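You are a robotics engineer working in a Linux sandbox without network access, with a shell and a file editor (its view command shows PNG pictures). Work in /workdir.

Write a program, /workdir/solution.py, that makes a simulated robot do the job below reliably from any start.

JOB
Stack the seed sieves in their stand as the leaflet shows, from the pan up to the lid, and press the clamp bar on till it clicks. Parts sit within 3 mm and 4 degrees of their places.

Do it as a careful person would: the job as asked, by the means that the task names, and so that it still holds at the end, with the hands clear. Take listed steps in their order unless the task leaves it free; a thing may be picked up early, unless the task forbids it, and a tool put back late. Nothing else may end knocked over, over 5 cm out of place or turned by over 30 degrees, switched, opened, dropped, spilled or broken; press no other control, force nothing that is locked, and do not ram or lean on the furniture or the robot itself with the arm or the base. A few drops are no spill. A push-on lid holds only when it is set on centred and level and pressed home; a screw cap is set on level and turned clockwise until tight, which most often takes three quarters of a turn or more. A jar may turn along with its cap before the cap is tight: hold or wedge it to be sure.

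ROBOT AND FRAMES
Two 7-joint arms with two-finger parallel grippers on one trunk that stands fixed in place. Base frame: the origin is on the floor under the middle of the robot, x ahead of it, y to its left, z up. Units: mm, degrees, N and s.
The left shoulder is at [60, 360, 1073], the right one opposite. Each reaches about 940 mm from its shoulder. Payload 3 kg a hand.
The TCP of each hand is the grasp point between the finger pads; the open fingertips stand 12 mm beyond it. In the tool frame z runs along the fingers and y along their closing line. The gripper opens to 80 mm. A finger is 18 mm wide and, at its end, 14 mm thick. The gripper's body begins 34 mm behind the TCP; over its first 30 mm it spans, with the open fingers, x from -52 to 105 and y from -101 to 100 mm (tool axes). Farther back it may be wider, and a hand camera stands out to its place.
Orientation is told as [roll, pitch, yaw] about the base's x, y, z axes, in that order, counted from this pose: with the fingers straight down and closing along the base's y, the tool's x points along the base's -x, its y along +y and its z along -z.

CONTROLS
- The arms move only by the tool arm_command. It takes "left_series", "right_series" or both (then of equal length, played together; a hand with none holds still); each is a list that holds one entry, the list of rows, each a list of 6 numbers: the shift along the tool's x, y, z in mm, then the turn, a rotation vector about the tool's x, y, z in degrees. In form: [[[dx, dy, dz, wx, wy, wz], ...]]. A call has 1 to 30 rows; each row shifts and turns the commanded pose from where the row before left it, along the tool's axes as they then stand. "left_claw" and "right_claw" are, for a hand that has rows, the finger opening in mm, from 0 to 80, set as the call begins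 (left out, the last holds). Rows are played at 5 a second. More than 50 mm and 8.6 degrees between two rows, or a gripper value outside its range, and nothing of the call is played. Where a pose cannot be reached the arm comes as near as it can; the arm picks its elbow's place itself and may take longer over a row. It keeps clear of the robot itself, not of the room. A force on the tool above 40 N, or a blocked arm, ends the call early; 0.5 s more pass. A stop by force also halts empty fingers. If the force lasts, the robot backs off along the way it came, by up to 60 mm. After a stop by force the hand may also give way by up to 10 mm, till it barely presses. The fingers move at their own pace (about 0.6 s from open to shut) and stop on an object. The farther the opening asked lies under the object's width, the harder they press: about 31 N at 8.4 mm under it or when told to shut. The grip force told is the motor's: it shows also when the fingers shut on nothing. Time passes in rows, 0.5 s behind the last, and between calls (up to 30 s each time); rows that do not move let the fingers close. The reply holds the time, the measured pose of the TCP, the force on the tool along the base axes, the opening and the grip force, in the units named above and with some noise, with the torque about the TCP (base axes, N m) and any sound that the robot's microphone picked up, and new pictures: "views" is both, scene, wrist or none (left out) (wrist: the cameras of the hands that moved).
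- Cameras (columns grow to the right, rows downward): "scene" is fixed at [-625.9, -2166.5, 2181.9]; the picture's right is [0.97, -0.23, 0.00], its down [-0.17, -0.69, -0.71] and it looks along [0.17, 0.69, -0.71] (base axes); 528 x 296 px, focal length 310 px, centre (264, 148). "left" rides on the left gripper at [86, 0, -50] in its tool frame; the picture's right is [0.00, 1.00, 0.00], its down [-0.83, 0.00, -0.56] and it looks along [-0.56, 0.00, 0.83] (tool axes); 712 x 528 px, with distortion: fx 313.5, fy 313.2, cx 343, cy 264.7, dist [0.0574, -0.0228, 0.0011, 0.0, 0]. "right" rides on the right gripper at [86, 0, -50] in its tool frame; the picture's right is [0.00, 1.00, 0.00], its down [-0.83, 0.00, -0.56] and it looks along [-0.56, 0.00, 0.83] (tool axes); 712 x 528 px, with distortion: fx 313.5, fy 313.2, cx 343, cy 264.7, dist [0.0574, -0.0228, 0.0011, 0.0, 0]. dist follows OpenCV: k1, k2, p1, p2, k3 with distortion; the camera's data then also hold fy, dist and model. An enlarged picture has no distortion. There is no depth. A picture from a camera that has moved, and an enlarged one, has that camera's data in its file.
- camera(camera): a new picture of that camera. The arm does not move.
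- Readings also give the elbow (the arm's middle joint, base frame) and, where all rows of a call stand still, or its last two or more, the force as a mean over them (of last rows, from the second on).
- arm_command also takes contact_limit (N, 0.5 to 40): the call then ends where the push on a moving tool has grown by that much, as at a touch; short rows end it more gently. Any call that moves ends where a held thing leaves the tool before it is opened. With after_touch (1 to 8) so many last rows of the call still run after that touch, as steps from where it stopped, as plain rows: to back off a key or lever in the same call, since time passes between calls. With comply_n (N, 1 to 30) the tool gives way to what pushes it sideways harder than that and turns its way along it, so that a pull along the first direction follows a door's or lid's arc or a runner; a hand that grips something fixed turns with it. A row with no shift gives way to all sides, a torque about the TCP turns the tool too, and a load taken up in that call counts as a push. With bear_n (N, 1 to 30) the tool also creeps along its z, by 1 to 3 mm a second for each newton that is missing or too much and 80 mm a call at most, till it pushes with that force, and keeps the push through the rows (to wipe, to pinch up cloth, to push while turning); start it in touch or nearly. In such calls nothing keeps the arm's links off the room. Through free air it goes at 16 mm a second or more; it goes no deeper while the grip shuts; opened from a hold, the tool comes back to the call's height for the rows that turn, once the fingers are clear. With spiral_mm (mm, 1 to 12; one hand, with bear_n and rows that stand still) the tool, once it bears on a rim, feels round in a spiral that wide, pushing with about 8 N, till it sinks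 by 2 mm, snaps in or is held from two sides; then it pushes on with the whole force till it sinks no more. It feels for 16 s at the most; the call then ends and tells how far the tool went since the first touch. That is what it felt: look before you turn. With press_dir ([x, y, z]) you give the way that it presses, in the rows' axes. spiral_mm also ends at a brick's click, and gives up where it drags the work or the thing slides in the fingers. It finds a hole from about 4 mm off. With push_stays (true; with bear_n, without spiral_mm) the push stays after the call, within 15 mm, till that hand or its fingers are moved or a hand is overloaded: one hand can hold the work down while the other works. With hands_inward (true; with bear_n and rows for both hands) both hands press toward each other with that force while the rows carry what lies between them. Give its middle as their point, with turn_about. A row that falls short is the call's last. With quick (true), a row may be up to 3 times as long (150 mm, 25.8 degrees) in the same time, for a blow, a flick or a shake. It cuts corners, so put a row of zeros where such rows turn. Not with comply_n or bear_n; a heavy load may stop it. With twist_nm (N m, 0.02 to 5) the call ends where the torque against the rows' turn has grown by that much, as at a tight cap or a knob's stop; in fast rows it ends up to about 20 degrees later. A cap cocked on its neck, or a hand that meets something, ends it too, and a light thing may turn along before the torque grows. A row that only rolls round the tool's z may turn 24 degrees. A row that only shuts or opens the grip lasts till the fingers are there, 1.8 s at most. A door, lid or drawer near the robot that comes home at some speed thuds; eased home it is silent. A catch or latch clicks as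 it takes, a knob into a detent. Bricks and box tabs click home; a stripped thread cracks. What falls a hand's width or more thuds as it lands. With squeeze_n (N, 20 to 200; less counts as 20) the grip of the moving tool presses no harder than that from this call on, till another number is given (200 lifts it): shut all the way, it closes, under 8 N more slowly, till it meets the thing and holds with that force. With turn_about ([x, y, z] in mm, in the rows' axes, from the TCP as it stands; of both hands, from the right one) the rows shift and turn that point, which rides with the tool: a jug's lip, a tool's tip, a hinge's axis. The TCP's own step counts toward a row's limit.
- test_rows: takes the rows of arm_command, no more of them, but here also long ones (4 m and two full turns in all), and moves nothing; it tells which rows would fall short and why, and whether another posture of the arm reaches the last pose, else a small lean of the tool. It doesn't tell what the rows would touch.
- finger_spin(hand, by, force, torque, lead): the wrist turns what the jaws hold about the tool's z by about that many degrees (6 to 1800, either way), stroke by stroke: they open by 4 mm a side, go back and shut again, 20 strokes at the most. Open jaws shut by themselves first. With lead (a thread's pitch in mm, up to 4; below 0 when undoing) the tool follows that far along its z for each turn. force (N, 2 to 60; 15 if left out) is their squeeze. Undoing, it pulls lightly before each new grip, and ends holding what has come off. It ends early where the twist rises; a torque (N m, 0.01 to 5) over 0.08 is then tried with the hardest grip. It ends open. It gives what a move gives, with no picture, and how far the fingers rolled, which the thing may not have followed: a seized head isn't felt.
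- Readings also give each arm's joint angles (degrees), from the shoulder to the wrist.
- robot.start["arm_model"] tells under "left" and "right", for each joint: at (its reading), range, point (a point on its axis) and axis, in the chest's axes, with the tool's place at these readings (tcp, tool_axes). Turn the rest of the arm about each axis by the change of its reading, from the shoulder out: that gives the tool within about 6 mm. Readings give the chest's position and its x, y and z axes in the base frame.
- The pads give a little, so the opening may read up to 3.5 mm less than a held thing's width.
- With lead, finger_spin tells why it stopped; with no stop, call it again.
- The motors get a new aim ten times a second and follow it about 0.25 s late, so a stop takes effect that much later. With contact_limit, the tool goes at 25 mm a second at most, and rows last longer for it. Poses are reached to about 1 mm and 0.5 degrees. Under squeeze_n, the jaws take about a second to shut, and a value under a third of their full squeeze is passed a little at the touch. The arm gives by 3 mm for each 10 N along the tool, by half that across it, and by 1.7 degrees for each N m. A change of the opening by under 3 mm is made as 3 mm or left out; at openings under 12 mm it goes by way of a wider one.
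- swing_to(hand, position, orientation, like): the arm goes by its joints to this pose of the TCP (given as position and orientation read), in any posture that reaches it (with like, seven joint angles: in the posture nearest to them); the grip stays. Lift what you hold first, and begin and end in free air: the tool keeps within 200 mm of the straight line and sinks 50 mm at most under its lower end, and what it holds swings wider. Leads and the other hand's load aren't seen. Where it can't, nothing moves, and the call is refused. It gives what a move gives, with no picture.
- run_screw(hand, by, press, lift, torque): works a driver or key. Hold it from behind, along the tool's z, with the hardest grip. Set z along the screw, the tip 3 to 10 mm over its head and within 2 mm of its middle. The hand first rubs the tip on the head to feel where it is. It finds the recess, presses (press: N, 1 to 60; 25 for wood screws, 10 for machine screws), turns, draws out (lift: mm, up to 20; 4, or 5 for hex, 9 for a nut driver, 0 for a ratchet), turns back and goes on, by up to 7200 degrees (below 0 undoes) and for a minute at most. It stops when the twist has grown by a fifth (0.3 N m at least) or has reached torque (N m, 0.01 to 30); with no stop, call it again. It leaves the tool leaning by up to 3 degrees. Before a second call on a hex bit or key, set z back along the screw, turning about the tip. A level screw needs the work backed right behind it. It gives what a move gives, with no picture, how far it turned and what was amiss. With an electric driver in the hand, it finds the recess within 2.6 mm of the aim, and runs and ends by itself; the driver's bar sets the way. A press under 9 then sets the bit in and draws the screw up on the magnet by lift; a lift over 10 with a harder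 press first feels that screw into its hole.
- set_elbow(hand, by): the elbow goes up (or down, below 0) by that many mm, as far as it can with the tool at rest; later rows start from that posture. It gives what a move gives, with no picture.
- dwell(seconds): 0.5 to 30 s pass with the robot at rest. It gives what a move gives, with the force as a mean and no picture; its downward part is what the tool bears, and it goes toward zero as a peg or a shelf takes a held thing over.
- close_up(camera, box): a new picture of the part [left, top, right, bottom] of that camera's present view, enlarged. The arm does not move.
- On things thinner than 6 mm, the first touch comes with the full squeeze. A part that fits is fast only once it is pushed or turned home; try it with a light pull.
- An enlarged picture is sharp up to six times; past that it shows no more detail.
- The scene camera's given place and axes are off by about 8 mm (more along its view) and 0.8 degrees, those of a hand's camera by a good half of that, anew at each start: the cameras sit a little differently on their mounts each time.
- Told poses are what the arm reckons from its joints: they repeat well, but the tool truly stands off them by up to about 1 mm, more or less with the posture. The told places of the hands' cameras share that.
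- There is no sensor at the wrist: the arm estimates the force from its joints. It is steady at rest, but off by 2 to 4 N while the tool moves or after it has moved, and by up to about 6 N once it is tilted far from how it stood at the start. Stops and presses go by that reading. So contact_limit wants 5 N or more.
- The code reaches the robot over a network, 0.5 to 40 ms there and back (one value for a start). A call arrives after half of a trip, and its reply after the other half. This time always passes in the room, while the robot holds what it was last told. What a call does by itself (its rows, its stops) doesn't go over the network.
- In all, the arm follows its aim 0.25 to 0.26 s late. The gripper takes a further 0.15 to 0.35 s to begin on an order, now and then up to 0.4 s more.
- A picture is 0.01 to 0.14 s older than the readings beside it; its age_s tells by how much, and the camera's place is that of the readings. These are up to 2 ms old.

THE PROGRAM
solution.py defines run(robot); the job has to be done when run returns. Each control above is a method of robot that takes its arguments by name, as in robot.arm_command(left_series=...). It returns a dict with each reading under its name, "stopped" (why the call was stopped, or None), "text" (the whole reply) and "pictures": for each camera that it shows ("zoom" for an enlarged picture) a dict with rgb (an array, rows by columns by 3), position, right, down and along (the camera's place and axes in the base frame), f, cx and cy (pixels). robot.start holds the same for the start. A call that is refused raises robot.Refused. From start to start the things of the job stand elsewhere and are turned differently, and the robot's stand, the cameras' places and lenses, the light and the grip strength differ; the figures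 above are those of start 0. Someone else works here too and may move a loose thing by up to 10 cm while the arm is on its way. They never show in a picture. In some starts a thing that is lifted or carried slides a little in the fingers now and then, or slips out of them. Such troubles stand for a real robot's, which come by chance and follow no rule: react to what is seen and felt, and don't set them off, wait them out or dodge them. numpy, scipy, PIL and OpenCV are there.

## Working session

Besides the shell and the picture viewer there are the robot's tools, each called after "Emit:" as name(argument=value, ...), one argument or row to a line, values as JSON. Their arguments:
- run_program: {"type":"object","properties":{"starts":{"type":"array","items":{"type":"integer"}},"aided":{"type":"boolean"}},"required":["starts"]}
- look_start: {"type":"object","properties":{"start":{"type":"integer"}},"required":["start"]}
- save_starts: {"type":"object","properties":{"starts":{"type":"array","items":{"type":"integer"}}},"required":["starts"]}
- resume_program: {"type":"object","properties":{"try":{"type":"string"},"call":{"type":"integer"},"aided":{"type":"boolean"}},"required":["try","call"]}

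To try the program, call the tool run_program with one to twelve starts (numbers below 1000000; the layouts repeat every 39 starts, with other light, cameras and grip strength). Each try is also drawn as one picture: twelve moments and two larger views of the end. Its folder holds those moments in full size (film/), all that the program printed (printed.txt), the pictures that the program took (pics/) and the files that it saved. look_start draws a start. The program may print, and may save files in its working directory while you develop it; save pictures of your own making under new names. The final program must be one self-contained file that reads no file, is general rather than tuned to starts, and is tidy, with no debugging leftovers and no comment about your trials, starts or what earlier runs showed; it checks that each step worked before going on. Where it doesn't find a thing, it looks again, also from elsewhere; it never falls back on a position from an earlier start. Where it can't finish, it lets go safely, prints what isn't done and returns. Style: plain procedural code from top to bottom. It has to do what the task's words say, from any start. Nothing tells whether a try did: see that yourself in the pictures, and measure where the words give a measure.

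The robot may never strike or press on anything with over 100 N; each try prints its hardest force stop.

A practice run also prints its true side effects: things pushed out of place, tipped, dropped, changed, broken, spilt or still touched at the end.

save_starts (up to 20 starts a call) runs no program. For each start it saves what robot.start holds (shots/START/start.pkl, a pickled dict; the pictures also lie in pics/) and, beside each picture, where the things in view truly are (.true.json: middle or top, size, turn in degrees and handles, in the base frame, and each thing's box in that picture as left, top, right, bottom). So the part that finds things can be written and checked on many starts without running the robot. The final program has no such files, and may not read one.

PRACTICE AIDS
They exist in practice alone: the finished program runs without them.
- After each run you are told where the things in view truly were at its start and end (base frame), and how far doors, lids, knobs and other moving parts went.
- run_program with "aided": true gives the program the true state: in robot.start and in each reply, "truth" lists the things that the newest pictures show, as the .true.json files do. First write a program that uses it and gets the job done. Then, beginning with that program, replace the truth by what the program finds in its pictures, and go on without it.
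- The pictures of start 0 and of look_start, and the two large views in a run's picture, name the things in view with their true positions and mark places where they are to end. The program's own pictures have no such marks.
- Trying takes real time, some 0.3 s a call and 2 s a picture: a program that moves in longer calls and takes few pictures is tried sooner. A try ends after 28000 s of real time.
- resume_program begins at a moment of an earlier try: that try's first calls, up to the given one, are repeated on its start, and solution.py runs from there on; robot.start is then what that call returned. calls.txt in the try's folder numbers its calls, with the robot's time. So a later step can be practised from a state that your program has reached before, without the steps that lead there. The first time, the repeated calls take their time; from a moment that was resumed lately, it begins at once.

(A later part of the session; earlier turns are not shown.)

```bash
cd /workdir; cat dev/t_plan2.py dev/debug.py dev/build.sh; ls runs | tail -15; cat dev/layouts.txt | head -50
```

```text
"""Plan every layout from a real first survey."""
import sys,time,re; sys.path.insert(0,'/workdir/dev')
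from t_plan import *
F={}
for d in sorted(glob.glob('runs/03[1-9]_*')+glob.glob('runs/04*')):
    f=sorted(glob.glob(d+'/survey*.pkl'),key=lambda f:int(re.findall(r'\d+',f)[-1]))
    if f and '035' not in d: F[int(d.split('start')[1])%39]=f[0]
pf=S.plan_for; notes=[]
def plan_for(job,n):
    t0=time.time(); p=pf(job,n)
    if 'spot' in p:
        c,r=((p['spot'][:2]-S.GRID[0,0])/3).astype(int); notes.append(f"e{S.inland(job['bare'])[r,c]:.0f}({time.time()-t0:.0f}s)")
    r=S.room(p['hand'],p['point']+S.UP*66,p['yaw'],p['pitch'],p['opening'],S.obstacles(job))
    if r<2: notes.append(f'HIGH {n} {r:.1f}')
    return p
S.plan_for=plan_for
for s in sorted(F)[int(sys.argv[1])::2]:
    job=pickle.load(open(F[s],'rb')); job['front']=S.choose_front(job); notes.clear()
    r=simulate(job); print(s,'NONE' if 'NONE' in r else '',*[x for x in r.split('|') if re.search(r'[lr/]-?[0-3](?!\d)|EARLY',x)],*notes,flush=True)


# ======== development appendix
import pickle as _pk, time as _time, traceback as _tb
_D = {'f': None, 'job': None, 'T': {}, 'views': []}
_N = {'seed pan': 'pan', 'sieve lid': 'lid', 'clamp bar': 'bar', 'sieve stand': 'stand', 'leaflet': 'leaflet', **{c + ' sieve': c for c in SIEVES}}
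_PRE = lambda clock: {}
def _fmt(v):
    if isinstance(v, np.ndarray): return '[' + ' '.join(f'{x:.1f}' for x in v.ravel()[:9]) + ']'
    if isinstance(v, (float, np.floating)): return f'{v:.2f}'
    if isinstance(v, dict): return '{' + ' '.join(f'{k}={_fmt(x)}' for k, x in v.items() if k not in ('marks', 'axes', 'from', 'views', 'score')) + '}'
    if isinstance(v, (list, tuple)): return '(' + ' '.join(_fmt(x) for x in v) + ')'
    return str(v)
def _log(*a):
    t = _D['job']['now'].get('clock', 0) if _D['job'] else 0
    _D['f'].write(f'{t:6.1f} ' + ' '.join(_fmt(x) for x in a) + '\n'); _D['f'].flush()
class _Robot:
    def __init__(s, r): s.r = r; s.start = r.start; s.Refused = r.Refused; s.n = 0
    def __getattr__(s, k):
        def call(**kw):
            s.n += 1
            try: rep = getattr(s.r, k)(**kw)
            except s.Refused as e: _log('REFUSED', k, e); raise
            for t in rep.get('truth') or []:
                if t['name'] in _N: _D['T'][_N[t['name']]] = t
            if k == 'arm_command':
                h = 'left' if 'left_series' in kw else 'right'
                o = {a: b for a, b in kw.items() if 'series' not in a}
                _log(f'      #{s.n}', h[0], len(kw[h + '_series'][0]), o if o else '', '->', np.array(rep[h + '_position']), np.array(rep[h + '_orientation']), 'F', np.array(rep[h + '_ft_force']), 'w', rep[h + '_gripper_width'], (rep['stopped'] or '')[:90], rep.get('heard') or '', 'elbow', np.round(rep[h + '_elbow']).astype(int).tolist())
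            elif k == 'swing_to':
                h = kw['hand']; _log(f'      #{s.n} swing', h[0], '->', np.array(rep[h + '_position']), np.array(rep[h + '_orientation']), 'J', np.round(rep[h + '_joint angles']).astype(int).tolist(), 'w', rep[h + '_gripper_width'], (rep['stopped'] or '')[:90], rep.get('heard') or '', 'elbow', np.round(rep[h + '_elbow']).astype(int).tolist())
            elif k == 'camera':
                h = kw['camera']; now = {**_D['job']['now'], **rep}
                pic = dict(rep['pictures'][h]); pic['rgb'] = cv2.imencode('.jpg', pic['rgb'], [cv2.IMWRITE_JPEG_QUALITY, 97, cv2.IMWRITE_JPEG_SAMPLING_FACTOR, cv2.IMWRITE_JPEG_SAMPLING_FACTOR_444])[1]
                with open('views.pkl', 'ab') as f:
                    _pk.dump(dict(n=s.n, hand=h, reading={**{a: b for a, b in now.items() if a.startswith(h)}, 'pictures': {h: pic}}, mount=_D['job']['mounts'][h].copy(), truth=rep.get('truth'),
                              held=_D['job']['held'], places={a: {c: d for c, d in b.items() if c != 'views'} for a, b in _D['job']['places'].items()}, seated=_D['job']['seated'], by=[x.name for x in _tb.extract_stack()[:-2] if x.name != 'outer'][-2:]), f)
                _log(f'      #{s.n} picture', h)
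            return rep
        return call
def _err(name, centre):
    t = _D['T'].get('stand' if name == 'base' else name)
    return '' if t is None else 'err' + _fmt(np.array([centre[0] - t['centre'][0], centre[1] - t['centre'][1], centre[2] - t['foot_top_z'][0]])) + f" true yaw {t['yaw']} tilt {t['tilt']}"
def _wrap(name, after):
    inner = globals()[name]
    def outer(*a, **k):
        t0 = _time.process_time()
        if a and isinstance(a[0], dict) and 'robot' in a[0] and _D['job'] is None: _D['job'] = a[0]; a[0].update(_PRE(a[0]['now']['clock']))
        try: r = inner(*a, **k)
        except RuntimeError as e: _log('!!', name, e); raise
        if after: after(r, _time.process_time() - t0, *a, **k)
        return r
    globals()[name] = outer
def _after_survey(r, dt, job):
    _log('survey', dt, job['mounts'])
    for n, p in job['places'].items(): _log('   ', n, p, _err(n, p['centre']))
    _pk.dump({k: v for k, v in job.items() if k in ('places', 'bare', 'hand', 'seated', 'front')}, open(f"survey{int(job['now']['clock'])}.pkl", 'wb'))
def _after_fit(r, dt, view, name, centre, axes, slack):
    if not any(x.name in ('locate', '<listcomp>', 'fit_any_way') for x in _tb.extract_stack()):
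        _log('   fit', name, r[0], 'moved', r[0] - centre, 'yaw', bearing(r[1][:, 0]), 'tilt', np.degrees(r[1][:2, 2]), 'q', r[2], _err(name, r[0]))
_wrap('rise', None)
_wrap('survey', _after_survey); _wrap('fit', _after_fit)
_wrap('plan_for', lambda r, dt, job, name: _log('PLAN', name, r, dt))
_wrap('note_label', lambda r, dt, place, marks: _log('   label', place['label'], 'this', label_of(marks)))
_wrap('refine', lambda r, dt, job, view, name, slack: _log('refine', name, job['places'][name], job['mounts'][view['hand']]))
_wrap('fit_any_way', lambda r, dt, views, name, place, raised: _log('ANY' if is_level(r[1]) else 'TIPPED', name, r[0], 'up', r[1][:, 2] * 10, 'merit', r[2], 'raised', raised, len(views), _err(name, r[0])))
_wrap('touch_down', lambda r, dt, *a: _log('touch_down left', r))
_wrap('look_at_held', lambda r, dt, job, hand: _log('   held', job['held'], _err(job['held']['name'], tool_pose(job['now'], hand)[0] + tool_pose(job['now'], hand)[1] @ job['held']['centre'])))
_wrap('look_at_stack', lambda r, dt, job, hand, name: _log('SEATED' if r[1] else '!! not seated', name, r[0]))
_wrap('choose_front', lambda r, dt, job: _log('front', r, dt))
_wrap('next_move', None); _wrap('set_down', None); _wrap('aim_for', lambda r, dt, job, view, name: _log('   aim', r, _err('stand', r), 'consensus', _err('stand', job['places']['stand']['centre'])))
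_run = run
def run(robot):
    _D['f'] = open('log.txt', 'w')
    try: _run(_Robot(robot))
    except Exception: _log(_tb.format_exc()); raise
    _log('END')
#!/bin/bash
cd /workdir; cat src/a_head.py src/b_vision.py src/c_fit.py src/d_plan.py src/e_act.py > solution.py
[ "$1" = final ] || cat dev/debug.py >> solution.py
python3 -c "import solution" && wc -l solution.py
038_start324
038_start340
038_start350
039_start390
039_start391
039_start393
039_start395
039_start396
039_start400
039_start404
039_start410
039_start411
039_start415
039_start421
039_start424
0 L [663.2, 213.4, 1015.9] R [521.1, -266.7, 1097.4] chest [0.1, 0.0, 1073.1]
     sieve stand [797.0, -87.0, 832.0] [160.0, 96.0, 183.0] -12.0 0 [740.0, 923.0]
     seed pan [725.0, -237.0, 753.0] [59.0, 59.0, 27.0] -8.0 0 [740.0, 767.0]
     blue sieve [614.0, 112.0, 753.0] [59.0, 59.0, 27.0] -47.0 0 [740.0, 767.0]
     green sieve [727.0, 34.0, 753.0] [59.0, 59.0, 27.0] -103.0 0 [740.0, 767.0]
     yellow sieve [642.0, 202.0, 753.0] [59.0, 59.0, 27.0] -9.0 0 [740.0, 767.0]
     orange sieve [633.0, 7.0, 753.0] [59.0, 59.0, 27.0] 81.0 0 [740.0, 767.0]
     red sieve [630.0, -142.0, 753.0] [59.0, 59.0, 27.0] 138.0 0 [740.0, 767.0]
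     sieve lid [678.0, -348.0, 753.0] [58.0, 58.0, 26.0] 83.0 0 [740.0, 766.0]
     clamp bar [844.0, -258.0, 746.0] [148.0, 22.0, 12.0] 99.0 0 [740.0, 752.0]
1 L [609.3, 257.6, 1021.3] R [666.4, -184.8, 1099.2] chest [-0.0, -0.0, 1073.0]
     sieve stand [525.0, -7.0, 832.0] [160.0, 96.0, 183.0] -180.0 0 [740.0, 923.0]
     seed pan [496.0, 125.0, 753.0] [59.0, 59.0, 27.0] -140.0 0 [740.0, 767.0]
     blue sieve [675.0, 87.0, 753.0] [59.0, 59.0, 27.0] 180.0 0 [740.0, 767.0]
     green sieve [593.0, 145.0, 753.0] [59.0, 59.0, 27.0] -107.0 0 [740.0, 767.0]
     yellow sieve [859.0, 17.0, 753.0] [59.0, 59.0, 27.0] 10.0 0 [740.0, 767.0]
     orange sieve [756.0, -93.0, 753.0] [59.0, 59.0, 27.0] -114.0 0 [740.0, 767.0]
     red sieve [773.0, 128.0, 753.0] [59.0, 59.0, 27.0] 122.0 0 [740.0, 767.0]
     sieve lid [693.0, 5.0, 753.0] [58.0, 58.0, 26.0] -160.0 0 [740.0, 766.0]
     leaflet [596.0, -312.0, 873.0] [420.0, 193.0, 265.0] 172.0 0 [740.0, 1005.0]
2 L [621.5, 250.9, 993.2] R [481.3, -237.4, 1101.8] chest [-0.1, 0.0, 1073.0]
     sieve stand [581.0, -49.0, 832.0] [160.0, 96.0, 183.0] -90.0 0 [740.0, 923.0]
     seed pan [436.0, -11.0, 753.0] [59.0, 59.0, 27.0] 76.0 0 [740.0, 767.0]
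     blue sieve [728.0, -138.0, 753.0] [59.0, 59.0, 27.0] -110.0 0 [740.0, 767.0]
     green sieve [324.0, 83.0, 753.0] [59.0, 59.0, 27.0] -47.0 0 [740.0, 767.0]
     yellow sieve [724.0, -41.0, 753.0] [59.0, 59.0, 27.0] -83.0 0 [740.0, 767.0]
     orange sieve [708.0, 114.0, 753.0] [59.0, 59.0, 27.0] -57.0 0 [740.0, 767.0]
     red sieve [850.0, 106.0, 753.0] [59.0, 59.0, 27.0] 60.0 0 [740.0, 767.0]
     sieve lid [474.0, 109.0, 753.0] [58.0, 58.0, 26.0] -33.0 0 [740.0, 766.0]
     clamp bar [348.0, -114.0, 746.0] [148.0, 22.0, 12.0] -2.0 0 [740.0, 752.0]
     leaflet [496.0, -302.0, 873.0] [420.0, 193.0, 265.0] 176.0 0 [740.0, 1005.0]
3 L [579.6, 315.4, 1029.1] R [633.7, -284.8, 997.3] chest [0.1, -0.1, 1072.9]
     sieve stand [306.0, -7.0, 832.0] [160.0, 96.0, 183.0] -87.0 0 [740.0, 923.0]
     seed pan [562.0, -119.0, 753.0] [59.0, 59.0, 27.0] -1.0 0 [740.0, 767.0]
     blue sieve [704.0, 137.0, 753.0] [59.0, 59.0, 27.0] 90.0 0 [740.0, 767.0]
     green sieve [347.0, 137.0, 753.0] [59.0, 59.0, 27.0] -60.0 0 [740.0, 767.0]
     yellow sieve [857.0, 55.0, 753.0] [59.0, 59.0, 27.0] 75.0 0 [740.0, 767.0]
     orange sieve [668.0, -82.0, 753.0] [59.0, 59.0, 27.0] 84.0 0 [740.0, 767.0]
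     red sieve [452.0, -7.0, 753.0] [59.0, 59.0, 27.0] 129.0 0 [740.0, 767.0]
     sieve lid [584.0, 102.0, 753.0] [58.0, 58.0, 26.0] 104.0 0 [740.0, 766.0]
     clamp bar [423.0, -148.0, 746.0] [148.0, 22.0, 12.0] 19.0 0 [740.0, 752.0]
     leaflet [526.0, -322.0, 873.0] [420.0, 193.0, 265.0] 175.0 0 [740.0, 1005.0]
4 L [490.4, 150.6, 1025.9] R [558.2, -324.0, 1033.4] chest [-0.2, 0.1, 1073.0]
     sieve stand [610.0, -65.0, 832.0] [160.0, 96.0, 183.0] 175.0 0 [740.0, 923.0]
     seed pan [445.0, -30.0, 753.0] [59.0, 59.0, 27.0] -98.0 0 [740.0, 767.0]
     blue sieve [548.0, -176.0, 753.0] [59.0, 59.0, 27.0] -153.0 0 [740.0, 767.0]
     green sieve [652.0, -197.0, 753.0] [59.0, 59.0, 27.0] 108.0 0 [740.0, 767.0]
     yellow sieve [787.0, -29.0, 753.0] [59.0, 59.0, 27.0] 61.0 0 [740.0, 767.0]
     orange sieve [798.0, -134.0, 753.0] [59.0, 59.0, 27.0] -89.0 0 [740.0, 767.0]
     red sieve [799.0, 73.0, 753.0] [59.0, 59.0, 27.0] 68.0 0 [740.0, 767.0]
```

```bash
cd /workdir; cat dev/t_plan.py; grep -n "PLAN orange" -A28 runs/039_start400/log.txt | head -90
```

```text
import sys,time; sys.path.insert(0,'/workdir/dev')
from data import *
S=load(); np.set_printoptions(precision=0,suppress=True,linewidth=200)
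def mkjob(s,jitter=None):
    T=layout(s)
    P={k:dict(centre=np.array(t['centre'][:2]+[740.]),yaw=t['yaw'] if k in('bar','stand','leaflet') else None) for k,t in T.items()}
    for k in S.SIEVES:
        if k in P: P[k].update(label=T[k]['yaw']-90,marks=np.zeros(360))
    xy=np.array([p['centre'][:2] for k,p in P.items() if k!='leaflet']); lo,hi=xy.min(0)-[45,150],xy.max(0)+[200,45]
    job=dict(places=P,front=90,seated=[],hand='right',bare=((S.GRID>lo)&(S.GRID<hi)).all(-1)*1.)
    if 'leaflet' in P:
        d=(S.GRID-P['leaflet']['centre'][:2])@S.turned(S.UP*P['leaflet']['yaw'])[:2,:2]; job['bare'][(abs(d)<[210,97]).all(-1)]=0
    return job
def simulate(job,only=None):
    P=job['places']; o=[]
    early=[n for n in S.PARTS if n in P and S.hemmed_in(job,n)]
    for i,n in enumerate(early+S.PARTS):
        if n not in P: o.append(n+'?'); job['seated'].append(n); continue
        r=n[:3]
        for k in range(6 if not only or n in only else 0):
            try: p=S.plan_for(job,n)
            except RuntimeError: r+=' NONE'; break
            job['hand']=p['hand']
            if 'end' in p:
                d=p['end']-p['point']; L=np.linalg.norm(d)-8; fr=min(S.room(p['hand'],p['point']+d*t,p['yaw'],p['pitch'],0,S.obstacles(job,n)) for t in np.linspace(0,1,12))
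                r+=f" shove({p['hand'][0]}{fr:.0f} p{p['pitch']:.0f} y{S.wrap(p['yaw']-S.bearing(d)):.0f} to{S.bearing(d):.0f} d{L:.0f})"; P[n]=S.moved_place(P[n],P[n]['centre']+S.unit(d)*L,0); continue
            fr=min(14,S.room(p['hand'],p['point'],p['yaw'],p['pitch'],S.GRIPS[n][2],S.obstacles(job,n))); off=np.hypot(*(p['point']-P[n]['centre'])[:2])
            r+=f" {p['hand'][0]}{fr:.0f}"+(f"p{p['pitch']:.0f}" if p['pitch'] else '')+(f'o{off:.0f}' if off>15 else '')
            if 'spot' not in p: r+=f"/{S.grip_room(n,p['hand'],S.seat_of(job,n),p['put'],p['pitch'],S.obstacles(job,n)):.0f}"; break
            P[n]=S.moved_place(P[n],p['spot'],p['put']-p['yaw'])
            if i<len(early): break
        if i<len(early): o.append('EARLY '+r); continue
        job['seated'].append(n)
        P[n]=dict(centre=S.seat_of(job,n),yaw=P['stand']['yaw'] if n=='bar' else None)
        if not only or n in only: o.append(r)
    return '|'.join(o)
if __name__=='__main__':
    only=[a for a in sys.argv[1:] if not a.isdigit()]
    for s in [int(a) for a in sys.argv[1:] if a.isdigit()] or range(39):
        t0=time.time(); print(s,simulate(mkjob(s),only),round(time.time()-t0),flush=True)
293: 307.4 PLAN orange {merit=17.04 hand=left yaw=176.00 pitch=35.00 point=[873.1 83.8 767.5] put=176.00 spot=[600.0 -120.0 740.0] opening=72.00} 4.13
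294- 307.4       #120 r 6  -> [621.5 10.6 1040.3] [0.0 -0.6 -148.1] F [0.3 -0.1 -2.4] w 71.40   elbow (232 -253 1329)
295- 320.3       #121 swing r -> [539.5 -350.3 1300.2] [-0.1 -0.2 89.8] J (4 -12 -2 98 0 94 -88) w 71.40   elbow (74 -362 1399)
296- 323.1       #122 swing l -> [868.9 85.6 1040.0] [0.0 35.2 176.0] J (18 45 3 68 -19 34 -152) w 80.10   elbow (327 271 1239)
297- 325.6       #123 l 4  -> [873.1 83.6 984.6] [0.1 34.9 176.0] F [1.3 0.4 -2.2] w 80.10   elbow (339 267 1215)
298- 327.1       #124 l 1 {left_claw=72.00} -> [872.9 83.6 984.6] [0.1 34.9 176.0] F [1.3 0.3 -1.5] w 72.00   elbow (339 267 1215)
299- 328.2       #125 l 4 {contact_limit=9.00} -> [873.0 83.6 834.0] [0.0 34.9 176.0] F [3.3 -0.6 -1.5] w 72.00   elbow (363 253 1134)
300- 334.8       #126 picture left
301- 334.8 ANY orange [885.4 82.2 739.7] up [0.0 0.0 10.0] merit 1.15 raised 0.00 1 
302- 334.8    fit orange [885.4 82.2 739.7] moved [-1.7 -0.6 -0.3] yaw -0.00 tilt [0.0 0.0] q 1.00 
303- 334.8    fit orange [886.2 82.5 739.5] moved [0.8 0.3 -0.3] yaw 0.00 tilt [0.0 0.0] q 1.00 
304- 334.8    label 162.00 this 0.00
305- 334.8 refine orange {centre=[886.2 82.5 740.0] yaw=None label=162.00} [2.2 1.7 3.3 0.0 0.4 0.4]
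306: 334.8 PLAN orange {merit=17.02 hand=left yaw=140.00 pitch=50.00 point=[875.5 91.5 767.5] put=120.00 spot=[540.0 120.0 740.0] opening=72.00} 4.46
307- 334.8       #127 l 9  -> [872.7 83.7 1039.6] [0.0 34.8 176.0] F [2.6 -1.1 -1.6] w 72.00   elbow (331 271 1233)
308- 341.8       #128 swing l -> [875.3 91.6 1039.8] [0.4 50.0 140.1] J (42 50 -38 71 82 37 110) w 72.00   elbow (306 207 1224)
309- 348.7       #129 l 4  -> [875.6 91.3 985.2] [-0.3 50.2 140.0] F [3.2 1.3 -0.5] w 72.00   elbow (315 204 1204)
310- 350.0       #130 l 4 {contact_limit=9.00} -> [875.2 92.2 833.6] [-0.2 50.2 140.0] F [3.3 0.8 -2.2] w 72.00   elbow (343 204 1120)
311- 356.6       #131 picture left
312- 356.6 ANY orange [885.5 82.6 740.0] up [-0.0 0.0 10.0] merit 1.15 raised 0.00 1 
313- 356.6    fit orange [885.5 82.6 740.0] moved [-0.7 0.1 0.0] yaw 0.00 tilt [-0.0 0.0] q 1.00 
314- 356.6    fit orange [885.5 82.6 740.0] moved [0.0 0.0 -0.0] yaw 0.00 tilt [-0.0 0.0] q 1.00 
315- 356.6    label 162.00 this 0.00
316- 356.6 refine orange {centre=[885.5 82.6 740.0] yaw=None label=162.00} [2.2 1.7 3.3 0.0 0.4 0.4]
317: 356.6 PLAN orange {merit=17.02 hand=left yaw=140.00 pitch=50.00 point=[874.8 91.6 767.5] put=120.00 spot=[540.0 120.0 740.0] opening=72.00} 4.25
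318- 356.6       #132 l 1 {contact_limit=9.00} -> [874.2 92.6 791.8] [0.2 49.5 140.0] F [2.6 -0.7 -1.0] w 72.00   elbow (350 210 1089)
319- 363.2       #133 l 1  -> [875.0 91.1 792.7] [-0.3 50.1 139.6] F [2.4 -0.3 -2.0] w 72.00   elbow (350 210 1089)
320- 364.0       #134 l 1 {contact_limit=9.00} -> [874.6 92.0 768.0] [0.3 49.9 140.4] F [3.1 -0.2 -0.9] w 72.00   elbow (352 215 1068)
321- 365.5       #135 picture left
322- 365.5    fit orange [886.0 82.2 740.6] moved [0.5 -0.4 0.6] yaw 0.00 tilt [-0.0 0.0] q 0.95 
323- 365.5    fit orange [886.0 82.2 740.4] moved [-0.0 0.0 -0.3] yaw 0.00 tilt [-0.0 0.0] q 0.95 
324- 365.5    label 162.00 this 0.00
325- 365.5 refine orange {centre=[886.0 82.2 740.0] yaw=None label=162.00} [2.2 1.8 3.6 0.0 0.4 0.4]
326- 365.5       #136 l 1 {left_claw=0.00} -> [874.6 91.1 767.3] [0.3 49.9 140.4] F [3.1 0.7 -1.7] w 0.00   elbow (352 215 1067)
327- 367.4       #137 l 1 {left_claw=72.00} -> [874.6 91.2 767.3] [0.3 49.9 140.4] F [3.1 0.9 -1.6] w 72.00   elbow (352 215 1066)
328- 368.8 !! next_move the fingers did not close on it
329- 368.8       #138 l 11  -> [873.7 91.4 1040.5] [0.4 49.8 140.5] F [4.3 0.7 -1.9] w 72.00   elbow (305 207 1226)
330- 371.5       #139 swing l -> [420.3 100.5 1130.3] [-0.2 21.8 -10.1] J (37 -8 -4 116 8 92 21) w 72.00   elbow (96 341 1397)
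331- 374.3       #140 l 1 {left_claw=80.00} -> [420.2 100.3 1129.9] [-0.1 21.8 -10.1] F [0.4 0.0 -1.7] w 80.10   elbow (97 341 1397)
332- 375.4       #141 picture left
333- 375.4       #142 swing l -> [600.0 169.8 1100.4] [0.0 11.9 -100.0] J (31 5 -8 108 -12 70 -73) w 80.10   elbow (158 315 1381)
334- 378.4       #143 picture left
335- 378.4       #144 swing l -> [740.1 80.1 1090.1] [0.1 21.8 170.0] J (23 22 0 92 -7 44 -163) w 80.10   elbow (239 283 1335)
336- 381.4       #145 picture left
337- 381.4       #146 swing l -> [540.0 350.1 1300.1] [0.2 -0.1 -89.9] J (3 -12 -2 98 0 94 -88) w 80.10   elbow (74 362 1399)
338- 384.0       #147 swing r -> [419.6 -99.6 1130.0] [-0.1 21.9 9.9] J (30 -7 2 116 8 92 21) w 71.40   elbow (95 -337 1397)
339- 387.3       #148 r 1 {right_claw=80.00} -> [419.7 -99.5 1130.0] [-0.1 21.9 9.9] F [-0.2 -1.2 -2.0] w 79.50   elbow (95 -337 1397)
340- 388.4       #149 picture right
341- 388.4       #150 swing r -> [600.4 -170.3 1100.0] [-0.1 11.9 100.0] J (25 5 -3 108 -12 70 -73) w 79.50   elbow (159 -317 1381)
342- 391.4       #151 picture right
343- 391.4       #152 swing r -> [740.3 -79.8 1089.6] [0.1 22.1 -169.8] J (23 22 0 93 -7 44 -163) w 79.50   elbow (239 -283 1335)
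344- 394.4       #153 picture right
345- 394.4    label 245.00 this 245.00
```

```bash
cd /workdir; grep -n "does not click" -B45 runs/039_start396/log.txt | cut -c1-230 | head -70
```

```text
519- 503.1    held {name=bar centre=[-0.9 0.3 14.4] opening=45.00 seen=True} 
520- 503.1    fit base [608.0 44.0 736.8] moved [0.1 -0.2 -3.2] yaw 174.24 tilt [0.0 -0.0] q 0.64 
521- 503.1       #227 l 1 {contact_limit=9.00} -> [609.1 44.7 950.8] [0.0 0.2 173.7] F [-1.0 -0.2 -0.3] w 21.40   elbow (232 268 1335)
522- 505.4       #228 picture left
523- 505.4    fit bar [607.7 44.2 936.5] moved [-0.5 -0.3 0.1] yaw 173.70 tilt [0.1 -0.1] q 0.61 
524- 505.4    fit bar [607.7 44.2 936.5] moved [-0.5 -0.3 4.0] yaw 173.70 tilt [0.1 -0.1] q 0.61 
525- 505.4    fit bar [609.4 45.6 930.3] moved [1.2 1.1 1.8] yaw 173.70 tilt [0.2 -0.1] q 0.28 
526- 505.4    fit bar [608.5 44.2 925.3] moved [0.2 -0.2 0.9] yaw 173.70 tilt [-0.0 -0.1] q 0.18 
527- 505.4    fit bar [607.8 44.2 936.6] moved [-0.4 -0.3 -3.9] yaw 173.70 tilt [0.1 -0.1] q 0.61 
528- 505.4    held {name=bar centre=[-1.4 0.7 14.3] opening=45.00 seen=True} 
529- 505.4    fit base [608.2 44.6 736.5] moved [0.2 0.4 -3.5] yaw 173.95 tilt [0.0 0.0] q 0.77 
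530- 505.4    aim [609.0 44.5 907.0]  consensus 
531- 505.4       #229 l 1 {contact_limit=9.00} -> [610.1 44.7 942.3] [0.0 0.2 174.3] F [-0.2 0.6 0.0] w 21.40   elbow (235 267 1332)
532- 506.6       #230 l 14 {contact_limit=6.00} -> [609.5 44.3 936.4] [0.0 0.2 174.2] F [-0.9 0.1 0.1] w 21.40 stopped in row 7 (left hand): the force on the tool changed by as much as was asked; the c  elbow (237 266 1331)
533- 508.6       #231 l 11 {contact_limit=6.00} -> [609.4 44.4 936.3] [0.0 0.2 174.2] F [-1.0 0.5 1.1] w 21.40 stopped in row 3 (left hand): the force on the tool changed by as much as was asked; the c  elbow (237 266 1331)
534- 509.8 touch_down left 10.99
535- 509.8       #232 l 1 {contact_limit=9.00} -> [610.4 45.0 950.9] [0.0 0.2 174.2] F [0.0 0.9 -1.5] w 21.40   elbow (232 268 1335)
536- 510.9       #233 picture left
537- 510.9    fit bar [609.1 44.5 936.4] moved [0.1 0.0 -0.2] yaw 174.20 tilt [0.0 -0.1] q 0.62 
538- 510.9    fit bar [609.1 44.5 936.4] moved [0.0 0.0 3.8] yaw 174.20 tilt [0.0 -0.1] q 0.62 
539- 510.9    fit bar [607.8 46.1 930.0] moved [-1.3 1.6 1.4] yaw 174.20 tilt [-0.3 -0.1] q 0.31 
540- 510.9    fit bar [609.7 42.5 926.0] moved [0.6 -1.9 1.4] yaw 174.20 tilt [0.1 -0.1] q 0.22 
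541- 510.9    fit bar [609.1 44.5 936.5] moved [0.1 0.0 -4.1] yaw 174.20 tilt [0.0 -0.1] q 0.62 
542- 510.9    held {name=bar centre=[-1.3 0.6 14.5] opening=45.00 seen=True} 
543- 510.9    fit base [607.6 44.1 735.8] moved [-0.4 -0.1 -4.2] yaw 174.17 tilt [0.0 -0.0] q 0.73 
544- 510.9    aim [608.6 44.0 907.0]  consensus 
545- 510.9       #234 l 1 {contact_limit=9.00} -> [609.3 44.7 942.2] [0.0 0.2 173.7] F [0.0 0.6 -0.3] w 21.40   elbow (235 267 1333)
546- 512.1       #235 l 14 {contact_limit=6.00} -> [609.0 44.5 935.2] [0.0 0.2 173.8] F [0.2 0.3 0.2] w 21.40 stopped in row 7 (left hand): the force on the tool changed by as much as was asked; the c  elbow (237 266 1331)
547- 514.1       #236 l 10 {contact_limit=6.00} -> [609.2 44.4 932.3] [0.0 0.2 173.8] F [-1.0 -0.3 -0.9] w 21.40 stopped in row 5 (left hand): the force on the tool changed by as much as was asked; the c  elbow (238 266 1330)
548- 515.6 touch_down left 6.82
549- 515.6       #237 l 28 {contact_limit=32.00} -> [608.8 43.9 922.3] [0.0 0.3 173.8] F [-12.3 4.4 22.2] w 21.40   elbow (242 264 1326)
550- 521.7       #238 l 1 {contact_limit=9.00} -> [610.3 45.2 937.9] [0.0 0.2 173.8] F [-0.5 0.1 -3.0] w 21.40   elbow (237 268 1331)
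551- 523.4       #239 picture left
552- 523.4    fit bar [609.1 44.8 923.6] moved [0.1 0.1 0.2] yaw 173.80 tilt [0.1 -0.1] q 0.60 
553- 523.4    fit bar [609.1 44.8 923.6] moved [0.1 0.1 4.2] yaw 173.80 tilt [0.1 -0.1] q 0.60 
554- 523.4    fit bar [607.6 43.7 916.9] moved [-1.5 -1.0 1.5] yaw 173.80 tilt [-0.2 -0.1] q 0.29 
555- 523.4    fit bar [609.3 42.5 911.4] moved [0.3 -2.2 -0.0] yaw 173.80 tilt [0.1 -0.1] q 0.21 
556- 523.4    fit bar [609.1 44.8 923.7] moved [0.2 0.1 -3.7] yaw 173.80 tilt [0.1 -0.1] q 0.60 
557- 523.4    held {name=bar centre=[-1.2 0.5 14.3] opening=45.00 seen=True} 
558- 523.4    fit base [607.9 43.2 738.5] moved [-0.1 -0.9 -1.5] yaw 174.27 tilt [0.0 0.0] q 0.81 
559- 523.4    aim [608.2 43.2 907.0]  consensus 
560- 523.4       #240 l 1 {contact_limit=9.00} -> [609.4 43.5 942.7] [0.0 0.2 174.2] F [0.8 0.8 -2.5] w 21.40   elbow (236 268 1333)
561- 524.5       #241 l 15 {contact_limit=6.00} -> [609.2 43.6 936.1] [0.0 0.2 174.3] F [-0.9 -0.2 0.0] w 21.40 stopped in row 6 (left hand): the force on the tool changed by as much as was asked; the c  elbow (238 267 1331)
562- 526.2       #242 l 10 {contact_limit=6.00} -> [609.2 43.6 936.0] [0.0 0.2 174.3] F [-1.3 0.0 0.3] w 21.40 stopped in row 2 (left hand): the force on the tool changed by as much as was asked; the c  elbow (238 267 1331)
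563- 527.3 touch_down left 10.74
564: 527.3 !! next_move it does not click
```

```bash
cd /workdir; sed -n 500,518p runs/039_start396/log.txt | cut -c1-230; echo ...; sed -n 564,700p runs/039_start396/log.txt | grep -v "fit bar" | cut -c1-200 | tail -42; ls runs/039_start396; cat dev/judge.py
```

```text
 490.2    fit bar [331.5 -132.2 740.2] moved [-0.1 0.1 -0.0] yaw 51.03 tilt [0.0 0.0] q 0.90 
 490.2 refine bar {centre=[331.5 -132.2 740.0] yaw=51.03} [1.5 1.2 -1.1 -0.7 0.3 0.2]
 490.2 PLAN bar {merit=17.44 hand=left yaw=231.03 pitch=0.00 point=[331.5 -132.2 754.0] put=174.00 opening=45.00} 0.02
 490.2       #219 l 1 {contact_limit=9.00} -> [331.3 -132.4 778.6] [0.1 0.1 -129.1] F [-1.5 0.2 -0.2] w 45.20   elbow (186 159 1298)
 492.7       #220 l 1 {contact_limit=9.00} -> [331.9 -131.6 754.2] [0.1 0.1 -129.1] F [-0.1 -1.0 1.2] w 45.20   elbow (193 149 1283)
 494.2       #221 picture left
 494.2    fit bar [331.4 -132.5 740.2] moved [-0.1 -0.3 0.2] yaw 51.01 tilt [0.0 0.0] q 0.90 
 494.2    fit bar [331.4 -132.5 740.2] moved [-0.0 -0.0 -0.0] yaw 51.01 tilt [0.0 0.0] q 0.90 
 494.2 refine bar {centre=[331.4 -132.5 740.0] yaw=51.01} [1.5 1.2 -1.0 -0.7 0.3 0.2]
 494.2       #222 l 1 {left_claw=0.00} -> [331.8 -131.6 754.0] [0.1 0.1 -129.1] F [-0.1 -1.0 1.2] w 21.40   elbow (193 148 1283)
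 496.1       #223 l 12  -> [332.2 -133.1 1040.1] [-0.2 0.4 -129.0] F [-0.2 -0.7 -0.9] w 21.40   elbow (115 268 1382)
 499.0       #224 swing l -> [609.2 44.3 1039.8] [0.0 0.2 174.2] J (27 16 3 102 -1 62 -155) w 21.40   elbow (206 280 1354)
 501.8       #225 l 4  -> [608.6 43.7 984.6] [0.0 0.2 173.7] F [-0.8 0.0 -0.6] w 21.40   elbow (221 273 1344)
 503.1       #226 picture left
 503.1    fit bar [607.7 43.5 970.2] moved [0.0 -0.3 -0.4] yaw 173.70 tilt [-0.0 -0.1] q 0.63 
 503.1    fit bar [607.7 43.5 970.2] moved [-0.0 -0.3 3.6] yaw 173.70 tilt [0.0 -0.1] q 0.63 
 503.1    fit bar [607.8 43.3 968.9] moved [0.1 -0.5 6.3] yaw 173.70 tilt [-0.7 -0.0] q 0.40 
 503.1    fit bar [608.2 41.5 959.4] moved [0.5 -2.3 0.8] yaw 173.70 tilt [-0.1 -0.1] q 0.22 
 503.1    fit bar [607.7 43.5 970.3] moved [0.0 -0.3 -4.3] yaw 173.70 tilt [-0.0 -0.1] q 0.63 
...
 567.1       #262 swing r -> [600.4 -169.7 1099.6] [0.1 12.0 99.9] J (26 5 -3 108 -12 70 -72) w 79.40   elbow (159 -317 1381)
 570.1       #263 picture right
 570.1       #264 swing r -> [739.8 -80.0 1089.6] [-0.3 22.1 -170.2] J (24 22 0 93 -7 44 -163) w 79.40   elbow (238 -283 1336)
 573.1       #265 picture right
 573.1 survey 13.47 {left=[1.5 1.3 -1.0 -0.6 0.3 0.3] right=[4.7 0.3 1.6 0.3 0.1 -0.3]}
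 573.1     leaflet {centre=[567.0 -333.0 740.0] yaw=7.50} 
 573.1     bar {centre=[331.0 -132.6 740.0] yaw=51.01} 
 573.1     stand {centre=[607.8 43.7 740.0] yaw=174.24} 
 573.1 PLAN bar {merit=17.44 hand=right yaw=51.01 pitch=0.00 point=[331.0 -132.6 754.0] put=354.24 opening=45.00} 0.02
 573.1       #266 swing r -> [331.6 -132.6 1040.2] [0.0 -0.1 51.1] J (40 -33 0 155 0 58 -11) w 79.40   elbow (-19 -426 1383)
 590.4       #267 r 4  -> [330.6 -132.8 984.6] [0.0 0.0 51.1] F [0.9 -1.9 -3.2] w 79.40   elbow (4 -406 1391)
 591.7       #268 r 1 {right_claw=45.00} -> [330.6 -132.8 984.7] [0.0 0.0 51.1] F [0.9 -1.9 -3.2] w 44.50   elbow (4 -406 1391)
 593.0       #269 r 4 {contact_limit=9.00} -> [330.5 -132.6 820.5] [0.0 0.0 51.2] F [2.4 -2.3 -0.1] w 44.50   elbow (137 -296 1384)
 600.2       #270 picture right
 600.2 ANY bar [330.8 -132.4 740.1] up [-0.0 -0.0 10.0] merit 1.03 raised 0.00 1 
 600.2 refine bar {centre=[330.8 -132.4 740.0] yaw=50.95} [4.6 0.3 1.6 0.3 0.1 -0.3]
 600.2 PLAN bar {merit=17.44 hand=right yaw=50.95 pitch=0.00 point=[330.8 -132.4 754.0] put=354.24 opening=45.00} 0.02
 600.2       #271 r 1 {contact_limit=9.00} -> [331.1 -132.9 778.1] [0.0 0.0 50.7] F [2.1 0.1 -1.2] w 44.50   elbow (178 -263 1362)
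 602.7       #272 r 1 {contact_limit=9.00} -> [330.6 -132.2 753.9] [0.0 0.0 50.7] F [1.5 1.2 -1.0] w 44.50   elbow (200 -244 1345)
 604.1       #273 picture right
 604.1 refine bar {centre=[330.6 -133.0 740.0] yaw=50.94} [4.6 0.2 1.7 0.3 0.1 -0.3]
 604.1       #274 r 1 {right_claw=0.00} -> [330.5 -132.3 753.9] [0.0 -0.1 50.7] F [0.9 1.6 -1.1] w 21.40   elbow (200 -244 1345)
 606.0       #275 r 12  -> [330.5 -132.3 1040.7] [0.0 -0.1 50.6] F [3.1 -1.3 -2.1] w 21.40   elbow (-20 -426 1383)
 609.0       #276 swing r -> [608.5 43.8 1039.5] [0.0 0.0 -5.7] J (37 25 -1 89 0 66 42) w 21.40   elbow (227 -236 1325)
 611.5       #277 r 4  -> [608.2 43.8 985.4] [0.0 0.0 -5.6] F [2.0 -2.1 -0.5] w 21.40   elbow (236 -229 1315)
 612.9       #278 picture right
 612.9    held {name=bar centre=[0.1 -0.3 13.6] opening=45.00 seen=True} 
 612.9    fit base [607.8 44.3 739.0] moved [-0.0 0.6 -1.0] yaw 174.28 tilt [-0.0 0.0] q 0.92 
 612.9       #279 r 1 {contact_limit=9.00} -> [607.9 43.6 949.6] [0.0 0.0 -5.6] F [2.5 -2.4 -0.3] w 21.40   elbow (244 -223 1306)
 615.2       #280 picture right
 615.2    held {name=bar centre=[0.1 -0.1 13.6] opening=45.00 seen=True} 
 615.2    fit base [608.0 44.5 737.8] moved [0.3 0.6 -2.2] yaw 174.30 tilt [-0.0 -0.0] q 0.89 
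 615.2    aim [607.5 44.6 907.0]  consensus 
 615.2       #281 r 1 {contact_limit=9.00} -> [607.5 44.7 941.2] [-0.1 0.1 -6.1] F [3.6 -2.2 -1.7] w 21.40   elbow (246 -221 1303)
 616.4       #282 r 14 {contact_limit=6.00} -> [607.6 44.6 922.6] [0.1 0.1 -5.9] F [1.7 -3.8 -0.3] w 21.40 stopped in row 14 (right hand): the force on the tool changed by as much as was asked; the  e
 619.9 touch_down left -2.04
 619.9       #283 r 28 {contact_limit=32.00} -> [607.7 44.2 921.1] [0.2 -0.2 -5.9] F [-1.4 -6.8 0.1] w 21.40 stopped in row 24 (right hand): the force on the tool changed by as much as was asked; the 
 625.2       #284 r 1 {right_claw=45.00} -> [607.7 44.1 921.1] [0.3 -0.2 -5.9] F [2.0 -3.0 -1.0] w 45.40   elbow (250 -219 1297)
 627.1       #285 r 3  -> [608.6 45.6 986.3] [-0.4 0.1 -5.9] F [2.6 -0.2 -1.6] w 45.40   elbow (237 -228 1313)
 628.2       #286 r 3  -> [608.0 45.2 1039.9] [0.1 0.3 -5.9] F [2.4 -2.2 0.1] w 45.40   elbow (228 -236 1324)
 629.4       #287 swing r -> [539.9 -350.0 1299.8] [0.0 -0.2 89.7] J (4 -12 -3 98 0 94 -88) w 45.40   elbow (74 -363 1399)
 633.2 END
calls.txt
film
film.png
log.txt
pics
printed.txt
solution.py
survey24.pkl
survey573.pkl
views.pkl
"""Summary of the logs of a batch."""
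import sys,glob,re
for d in sorted(sum([glob.glob(f'/workdir/runs/{p}*') for p in sys.argv[1:]],[])):
    try: L=open(d+'/log.txt').read().split('\n')
    except OSError: continue
    print(d.split('/')[-1], L[-2][:12])
    for i,l in enumerate(L):
        if re.search(r'!! (next_move|set_down|not seated)|TIPPED|blocked|REFUSED|passed its limit|Error|thud|fall',l) or (re.search('PLAN .*(end=|None)',l)): print('    ',re.sub(r' elbow.*','',l)[:200])
```

```bash
cd /workdir; cat src/c_fit.py
```

```text
# ---------------------------------------------------------------- fitting outlines

def arc(channel, radius, z, middle=0.0, half=180.0, sense=1, x=0.0):
    """An edge: its map, its points, and their tangents; the map falls off to the right of the tangent."""
    count = int(half * radius / 150) + 8
    angles = middle + half * np.linspace(-1, 1, count, endpoint=False) + half / count
    return channel, heading(angles) * radius + [x, 0, z], heading(angles + 90) * sense


def sides(channel, size, eye):
    """The edges of a box against what lies behind it; with no eye, those of its top."""
    edges = []
    for quarter in range(4):
        out, along = heading(90.0 * quarter), heading(90.0 * quarter + 90)
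        depth, length = size[quarter % 2] / 2, size[1 - quarter % 2] / 2 - 4
        z = 0.0 if eye is not None and eye @ out > depth else size[2]
        steps = np.linspace(-length, length, int(length / 4) + 5)[:, None]
        edges.append((channel, out * depth + along * steps + UP * z, along + 0 * steps))
    return edges


def silhouette(drums, eye):
    """Points and tangents along the edge of a round part against what lies behind it."""
    ahead = unit(UP * HEIGHT / 2 - eye)
    right = unit(cross(ahead, np.eye(3)[np.argmin(np.abs(ahead))]))

    def flat(points):
        local = (points - eye) @ np.array([right, cross(ahead, right), ahead]).T
        return (local[:, :2] / local[:, 2:]).astype(np.float32)

    loops = [rim[cv2.convexHull(flat(rim), clockwise=True, returnPoints=False).ravel()] for rim in map(rims, drums)]
    found = []
    for loop in loops:
        chords = np.roll(loop, -1, axis=0) - loop
        lengths = np.linalg.norm(flat(loop + chords) - flat(loop), axis=1)
        marks = np.arange(0, lengths.sum(), 2.7 / np.linalg.norm(eye))
        piece = np.searchsorted(np.cumsum(lengths), marks, side="right")
        points = loop[piece] + chords[piece] * (1 - (np.cumsum(lengths)[piece] - marks) / lengths[piece])[:, None]
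        others = [flat(other) for other in loops if other is not loop]
        found += [(point, unit(chord)) for point, chord, spot in zip(points, chords[piece], flat(points).tolist())
                  if all(cv2.pointPolygonTest(other, spot, False) < 0 for other in others)]
    return np.transpose(found, (1, 0, 2))


def outline(name, eye, level):
    """The edges of a thing in its own frame, as seen from eye. The shading of its rims counts only if it is level."""
    if name == "bar":
        holes = [arc("shine", 4.7, BAR[2], sense=-1, x=x) for x in (POST_OFFSET, -POST_OFFSET)]
        return sides("grey", BAR, eye) + sides("shine", BAR, None) + holes
    if name in ("stand", "base"):
        ring = [arc("shine", 32.5, 20.0), arc("shine", 27.7, 20.0, sense=-1)]
        return sides("grey", BASE, eye) + (ring if name == "stand" else [])
    toward = bearing(eye)
    half = np.degrees(np.arccos(min(1.0, RADIUS / np.hypot(eye[0], eye[1]))))
    channel = {"pan": "light", "footed pan": "light", "lid": "dark"}.get(name, name)
    if name == "footed pan":
        edges = [arc("shine", 32.5, 0.0, toward, half), arc(channel, RADIUS, HEIGHT, toward + 180, 180 - half)]
    else:
        points, tangents = silhouette(DRUMS[name], eye)
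        edges = [(channel, points[k::2], tangents[k::2]) for k in (0, 1)]
    if level and name == "lid" and 0.2 < eye[2] / np.hypot(eye[0], eye[1]) < 1.1:
        edges += [arc("shine", RADIUS - 0.3, 8.7, toward, half - 20)]
    if level and name != "lid" and np.linalg.norm(eye) < 200 and eye[2] > HEIGHT + 15:
        edges += [arc("shine", RADIUS, HEIGHT, toward, half), arc("shine", RADIUS - 1.6, HEIGHT, sense=-1)]
    return edges


def find_edges(view, edges, centre, axes, window):
    """For each point of the edges: its pixel, its normal, and how far out and how strong the nearest edge is."""
    steps = np.arange(-window - 1.0, window + 1.1, 0.5)
    found = []
    for channel, points, tangents in edges:
        pixels = project(view, centre + points @ axes.T)
        along = project(view, centre + (points + 0.1 * tangents) @ axes.T) - pixels
        along /= np.linalg.norm(along, axis=1, keepdims=True) + 1e-9
        normals = along[:, ::-1] * [-1, 1]
        lines = pixels[:, None] + normals[:, None] * steps[:, None]
        profile = sum(sample(view["maps"][channel], lines + along[:, None] * k) for k in (-1.5, 0, 1.5)) / 3
        free = sample(view["maps"]["free"], lines) > 0.99
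        drop = np.maximum(profile[:, :-4] - profile[:, 4:], 0) * free[:, :-4] * free[:, 4:]
        offsets = steps[2:-2]
        peak = np.argmax(drop * np.exp(-0.5 * (offsets / window) ** 2), axis=1)
        rgb = sample(view["maps"]["rgb"], lines)
        at_peak = (np.abs(offsets - offsets[peak][:, None]) < 1.6) & (drop > 0)
        weight = np.sum((rgb[:, :-4] - rgb[:, 4:]) ** 2, -1) ** 2 * at_peak
        strength = ramp(drop[np.arange(len(peak)), peak], *((0.03, 0.12) if channel == "shine" else (0.1, 0.35)))
        found.append((pixels, normals, weight @ offsets / (weight.sum(1) + 1e-9), strength, free[:, len(steps) // 2]))
    return [np.concatenate(column) for column in zip(*found)]


def fit(view, name, centre, axes, slack):
    """Fit a thing's outline to a view, starting at a pose.

    slack tells how far off the pose may be, along and about the thing's own axes.
    Gives the pose, and the share of the visible outline that lies on an edge.
    """
    eye = (camera_pose(view)[0] - centre) @ axes
    edges = outline(name, eye, slack[3] < 10)
    points = np.concatenate([edge[1] for edge in edges])
    slack = np.append(np.maximum(slack, 1e-3), 0.7)
    change = np.zeros(7)

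    def moved(by):
        return centre + axes @ by[:3], axes @ turned(by[3:6])

    window = np.clip(2 * slack[:3].max() * view["picture"]["f"] / np.linalg.norm(eye), 4, 45)
    for _ in range(7):
        pixels, normals, offsets, strength, seen = find_edges(view, edges, *moved(change), round(window))
        slopes = np.ones((len(points), 7))
        for k in range(6):
            middle, frame = moved(change + 0.1 * np.eye(7)[k])
            slopes[:, k] = np.sum((project(view, middle + points @ frame.T) - pixels) * normals, axis=1) / 0.1
        offsets -= change[6]
        step = np.zeros(7)
        for scale in np.geomspace(window, max(window / 4, 1.0), 5):
            weight = strength / (1 + ((offsets - slopes @ step) / scale) ** 2) ** 2 / scale ** 2
            step = np.linalg.solve(slopes.T * weight @ slopes + np.diag(slack ** -2.0),
                                   slopes.T @ (weight * offsets) - change / slack ** 2)
        change += step
        window = max(window * 0.55, 3)
    parts = np.concatenate([np.full(len(edge[1]), 1 / len(edge[1]) / len(edges)) for edge in edges])
    quality = parts @ (strength * (np.abs(offsets - slopes @ step) < 1.5)) / max(parts @ seen, 0.5)
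    return *moved(change), quality


def fit_upright(view, name, place, slack):
    """Fit a thing that stands level."""
    free_yaw = 0 if name in STACK else slack / 2
    centre, axes, quality = fit(view, name, place["centre"], turned(UP * (place["yaw"] or 0)),
                                [slack, slack, min(slack, 4), 0, 0, free_yaw])
    return {"centre": centre, "yaw": bearing(axes[:, 0]) if free_yaw else place["yaw"]}, quality


def fit_any_way(views, name, place, raised):
    """Fit a part that rests on the table, or on something up to a height. Gives its pose and how well it fits.

    Unless it fits well upright, it is tried leaning, on its side and upside down.
    """
    ways = heading(np.arange(0.0, 360.0, 30.0))
    starts = [([0.0, 0, 0], lift, 0, 1.15) for lift in np.arange(0.0, raised + 1, 7.0)]
    if name == "bar":
        starts += [([0.0, tilt, 0], 0, 12, 1.0) for tilt in (10, -10)]
    else:
        starts += [(20 * way, 0, 9, 1.1) for way in ways]
        starts += [((140 if name == "lid" else 90) * way, 0, 12, 1.0) for way in ways]
        starts += [([180.0, 0, 0], 0, 12, 1.0 if name == "lid" else 0.85)]
    spot, fits = place["centre"] + axes_of(place) @ waist(name), []
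    for turn, lift, sway, odds in starts:
        axes = turned(UP * (place["yaw"] or 0)) @ turned(turn)
        centre, merit = resting(name, spot, axes) + UP * lift, 0.0
        for k, view in enumerate(views):
            up, slack = axes[:, 2], [8, 8, 8 if sway else 4, sway, sway, 4 * (name == "bar")]
            centre, axes, quality = fit(view, name, centre, axes, slack)
            gap = centre[2] - resting(name, spot, axes)[2]
            doubt = ramp(max(-gap, gap - raised), 2.5, 15) + (k > 0) * np.linalg.norm(axes[:, 2] - up) / 2
            merit += (odds * quality - doubt) / len(views)
        fits.append((centre, axes, merit))
        if fits[0][2] > 0.9:
            break
    return max(fits, key=lambda found: found[2])


def blank_out(view, name, centre, axes):
    """Keep later fits from using the pixels that a part covers."""
    for points in [hull_points(name)] if name == "bar" else map(rims, DRUMS[name]):
        pixels = project(view, centre + (points + np.sign(points) * [0.7, 0.7, 0]) @ axes.T)
        cv2.fillConvexPoly(view["maps"]["free"], cv2.convexHull(pixels.astype(np.int32)), 0)


def wall_marks(view, name, centre, axes):
    """For each degree round a sieve's wall: above 0 where the view shows label, below 0 where bare wall."""
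    out = heading(np.arange(360.0)) @ axes.T
    wall = centre + RADIUS * out[:, None] + np.array([15.0, 17.0, 19.5, 25.5])[:, None] * axes[:, 2]
    ray = camera_pose(view)[0] - wall[:, 1]
    detail = view["picture"]["f"] * np.sum(ray * out, axis=1) / np.sum(ray * ray, axis=1)
    own, grey, free = [sample(view["maps"][channel], project(view, wall)) for channel in (name, "grey", "free")]
    clear = ramp(own[:, 3], 0.1, 0.4) * free[:, 0] * ramp(detail, 0.08, 0.2)
    return clear * detail ** 2 * np.mean((1 - own + grey) / 2 - own, axis=1, where=np.arange(4) < 3)


def label_of(marks):
    """The likeliest direction of the label."""
    within, around = [uniform_filter1d(marks, width, mode="wrap") for width in (LABEL_ARC + 1, 2 * LABEL_ARC)]
    return float(np.argmax(within + 0.02 * around))


def sight_of(view, place, fitted):
    """What a view tells about a place, in the camera's own frame."""
    eye, axes = camera_pose(view)
    return {"hand": view["hand"], "camera": camera_pose(dict(view, mount=np.zeros(6))), "place": place,
            "ray": (fitted["centre"] - eye) @ axes, "yaw": fitted["yaw"]}


def adjust(mounts, sights):
    """Correct the cameras' mounts and the places that were sighted, so that all sights agree."""
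    places = list({id(sight["place"]): sight["place"] for sight in sights}.values())
    column = {id(place): 12 + 2 * k for k, place in enumerate(places)}
    rows, sums = np.zeros((len(sights), 3, 12 + 2 * len(places))), np.zeros((len(sights), 3))
    for k, sight in enumerate(sights):
        (eye, axes), ray, place = sight["camera"], sight["ray"], sight["place"]
        first, spot, reach = 6 * list(SIDE).index(sight["hand"]), column[id(place)], np.linalg.norm(ray)
        lengthwise = np.outer(ray, ray) / reach ** 2
        trust = (np.eye(3) - lengthwise) / (0.2 + reach / 200) + lengthwise / (0.5 + reach ** 2 / 15000)
        rows[k, :, first:first + 6] = trust @ np.hstack([np.eye(3), np.radians(np.cross(np.eye(3), ray)).T])
        rows[k, :, spot:spot + 2] = -trust @ axes.T[:, :2]
        sums[k] = trust @ ((place["centre"] - eye) @ axes - ray)
    prior = np.diag(np.append([5, 5, 8, 0.5, 0.5, 0.5] * 2, [100] * 2 * len(places)) ** -2.0)
    weight = np.ones(len(sights))
    for _ in range(12):
        values = np.linalg.solve(np.einsum("k,kia,kib->ab", weight, rows, rows) + prior,
                                 np.einsum("k,kia,ki->a", weight, rows, sums))
        weight = 1 / (1 + np.sum((rows @ values - sums) ** 2, axis=1) / 4)
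    for k, hand in enumerate(SIDE):
        mounts[hand][:] = values[6 * k:6 * k + 6]
    for place in places:
        place["centre"][:2] += values[column[id(place)]:][:2]


def confirm(views, name, place, slack):
    """The sights of a thing that stands at a place, if more than one view shows it there. Corrects the place's yaw."""
    fits = [(view, *fit_upright(view, name, place, slack)) for view in views]
    sights = [sight_of(view, place, fitted) for view, fitted, quality in fits if quality > 0.6]
    if len(sights) < 2 or place["score"] < 0.1:
        return []
    if place["yaw"] is not None:
        place["yaw"] += np.median([wrap(sight["yaw"] - place["yaw"]) for sight in sights])
    return sights


def locate(job, views, names, slack):
    """Find the leaflet and other things in a set of views. Gives their places, and the new sights.

    No thing is sought where another has been found. If no likely place is confirmed, they take turns as a doubtful one.
    """
    leaflet = find_leaflet(views)
    local = (GRID - leaflet["centre"][:2]) @ axes_of(leaflet)[:2, :2]
    area = np.any(np.abs(local) > np.array(LEAFLET[:2]) / 2 + 2 * CELL, axis=-1)
    places, new = {"leaflet": leaflet}, []
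    for name in names:
        likely = search(views, name, area)
        places[name] = dict(likely[len(job["moves"]) % len(likely)], doubtful=True)
        for place in likely:
            sights = confirm(views, name, place, slack)
            if sights:
                places[name], new = place, new + sights
                area &= np.linalg.norm(GRID - place["centre"][:2], axis=-1) > RADIUS * (name in STACK)
                break
    adjust(job["mounts"], job["sights"] + new)
    return places, new
```

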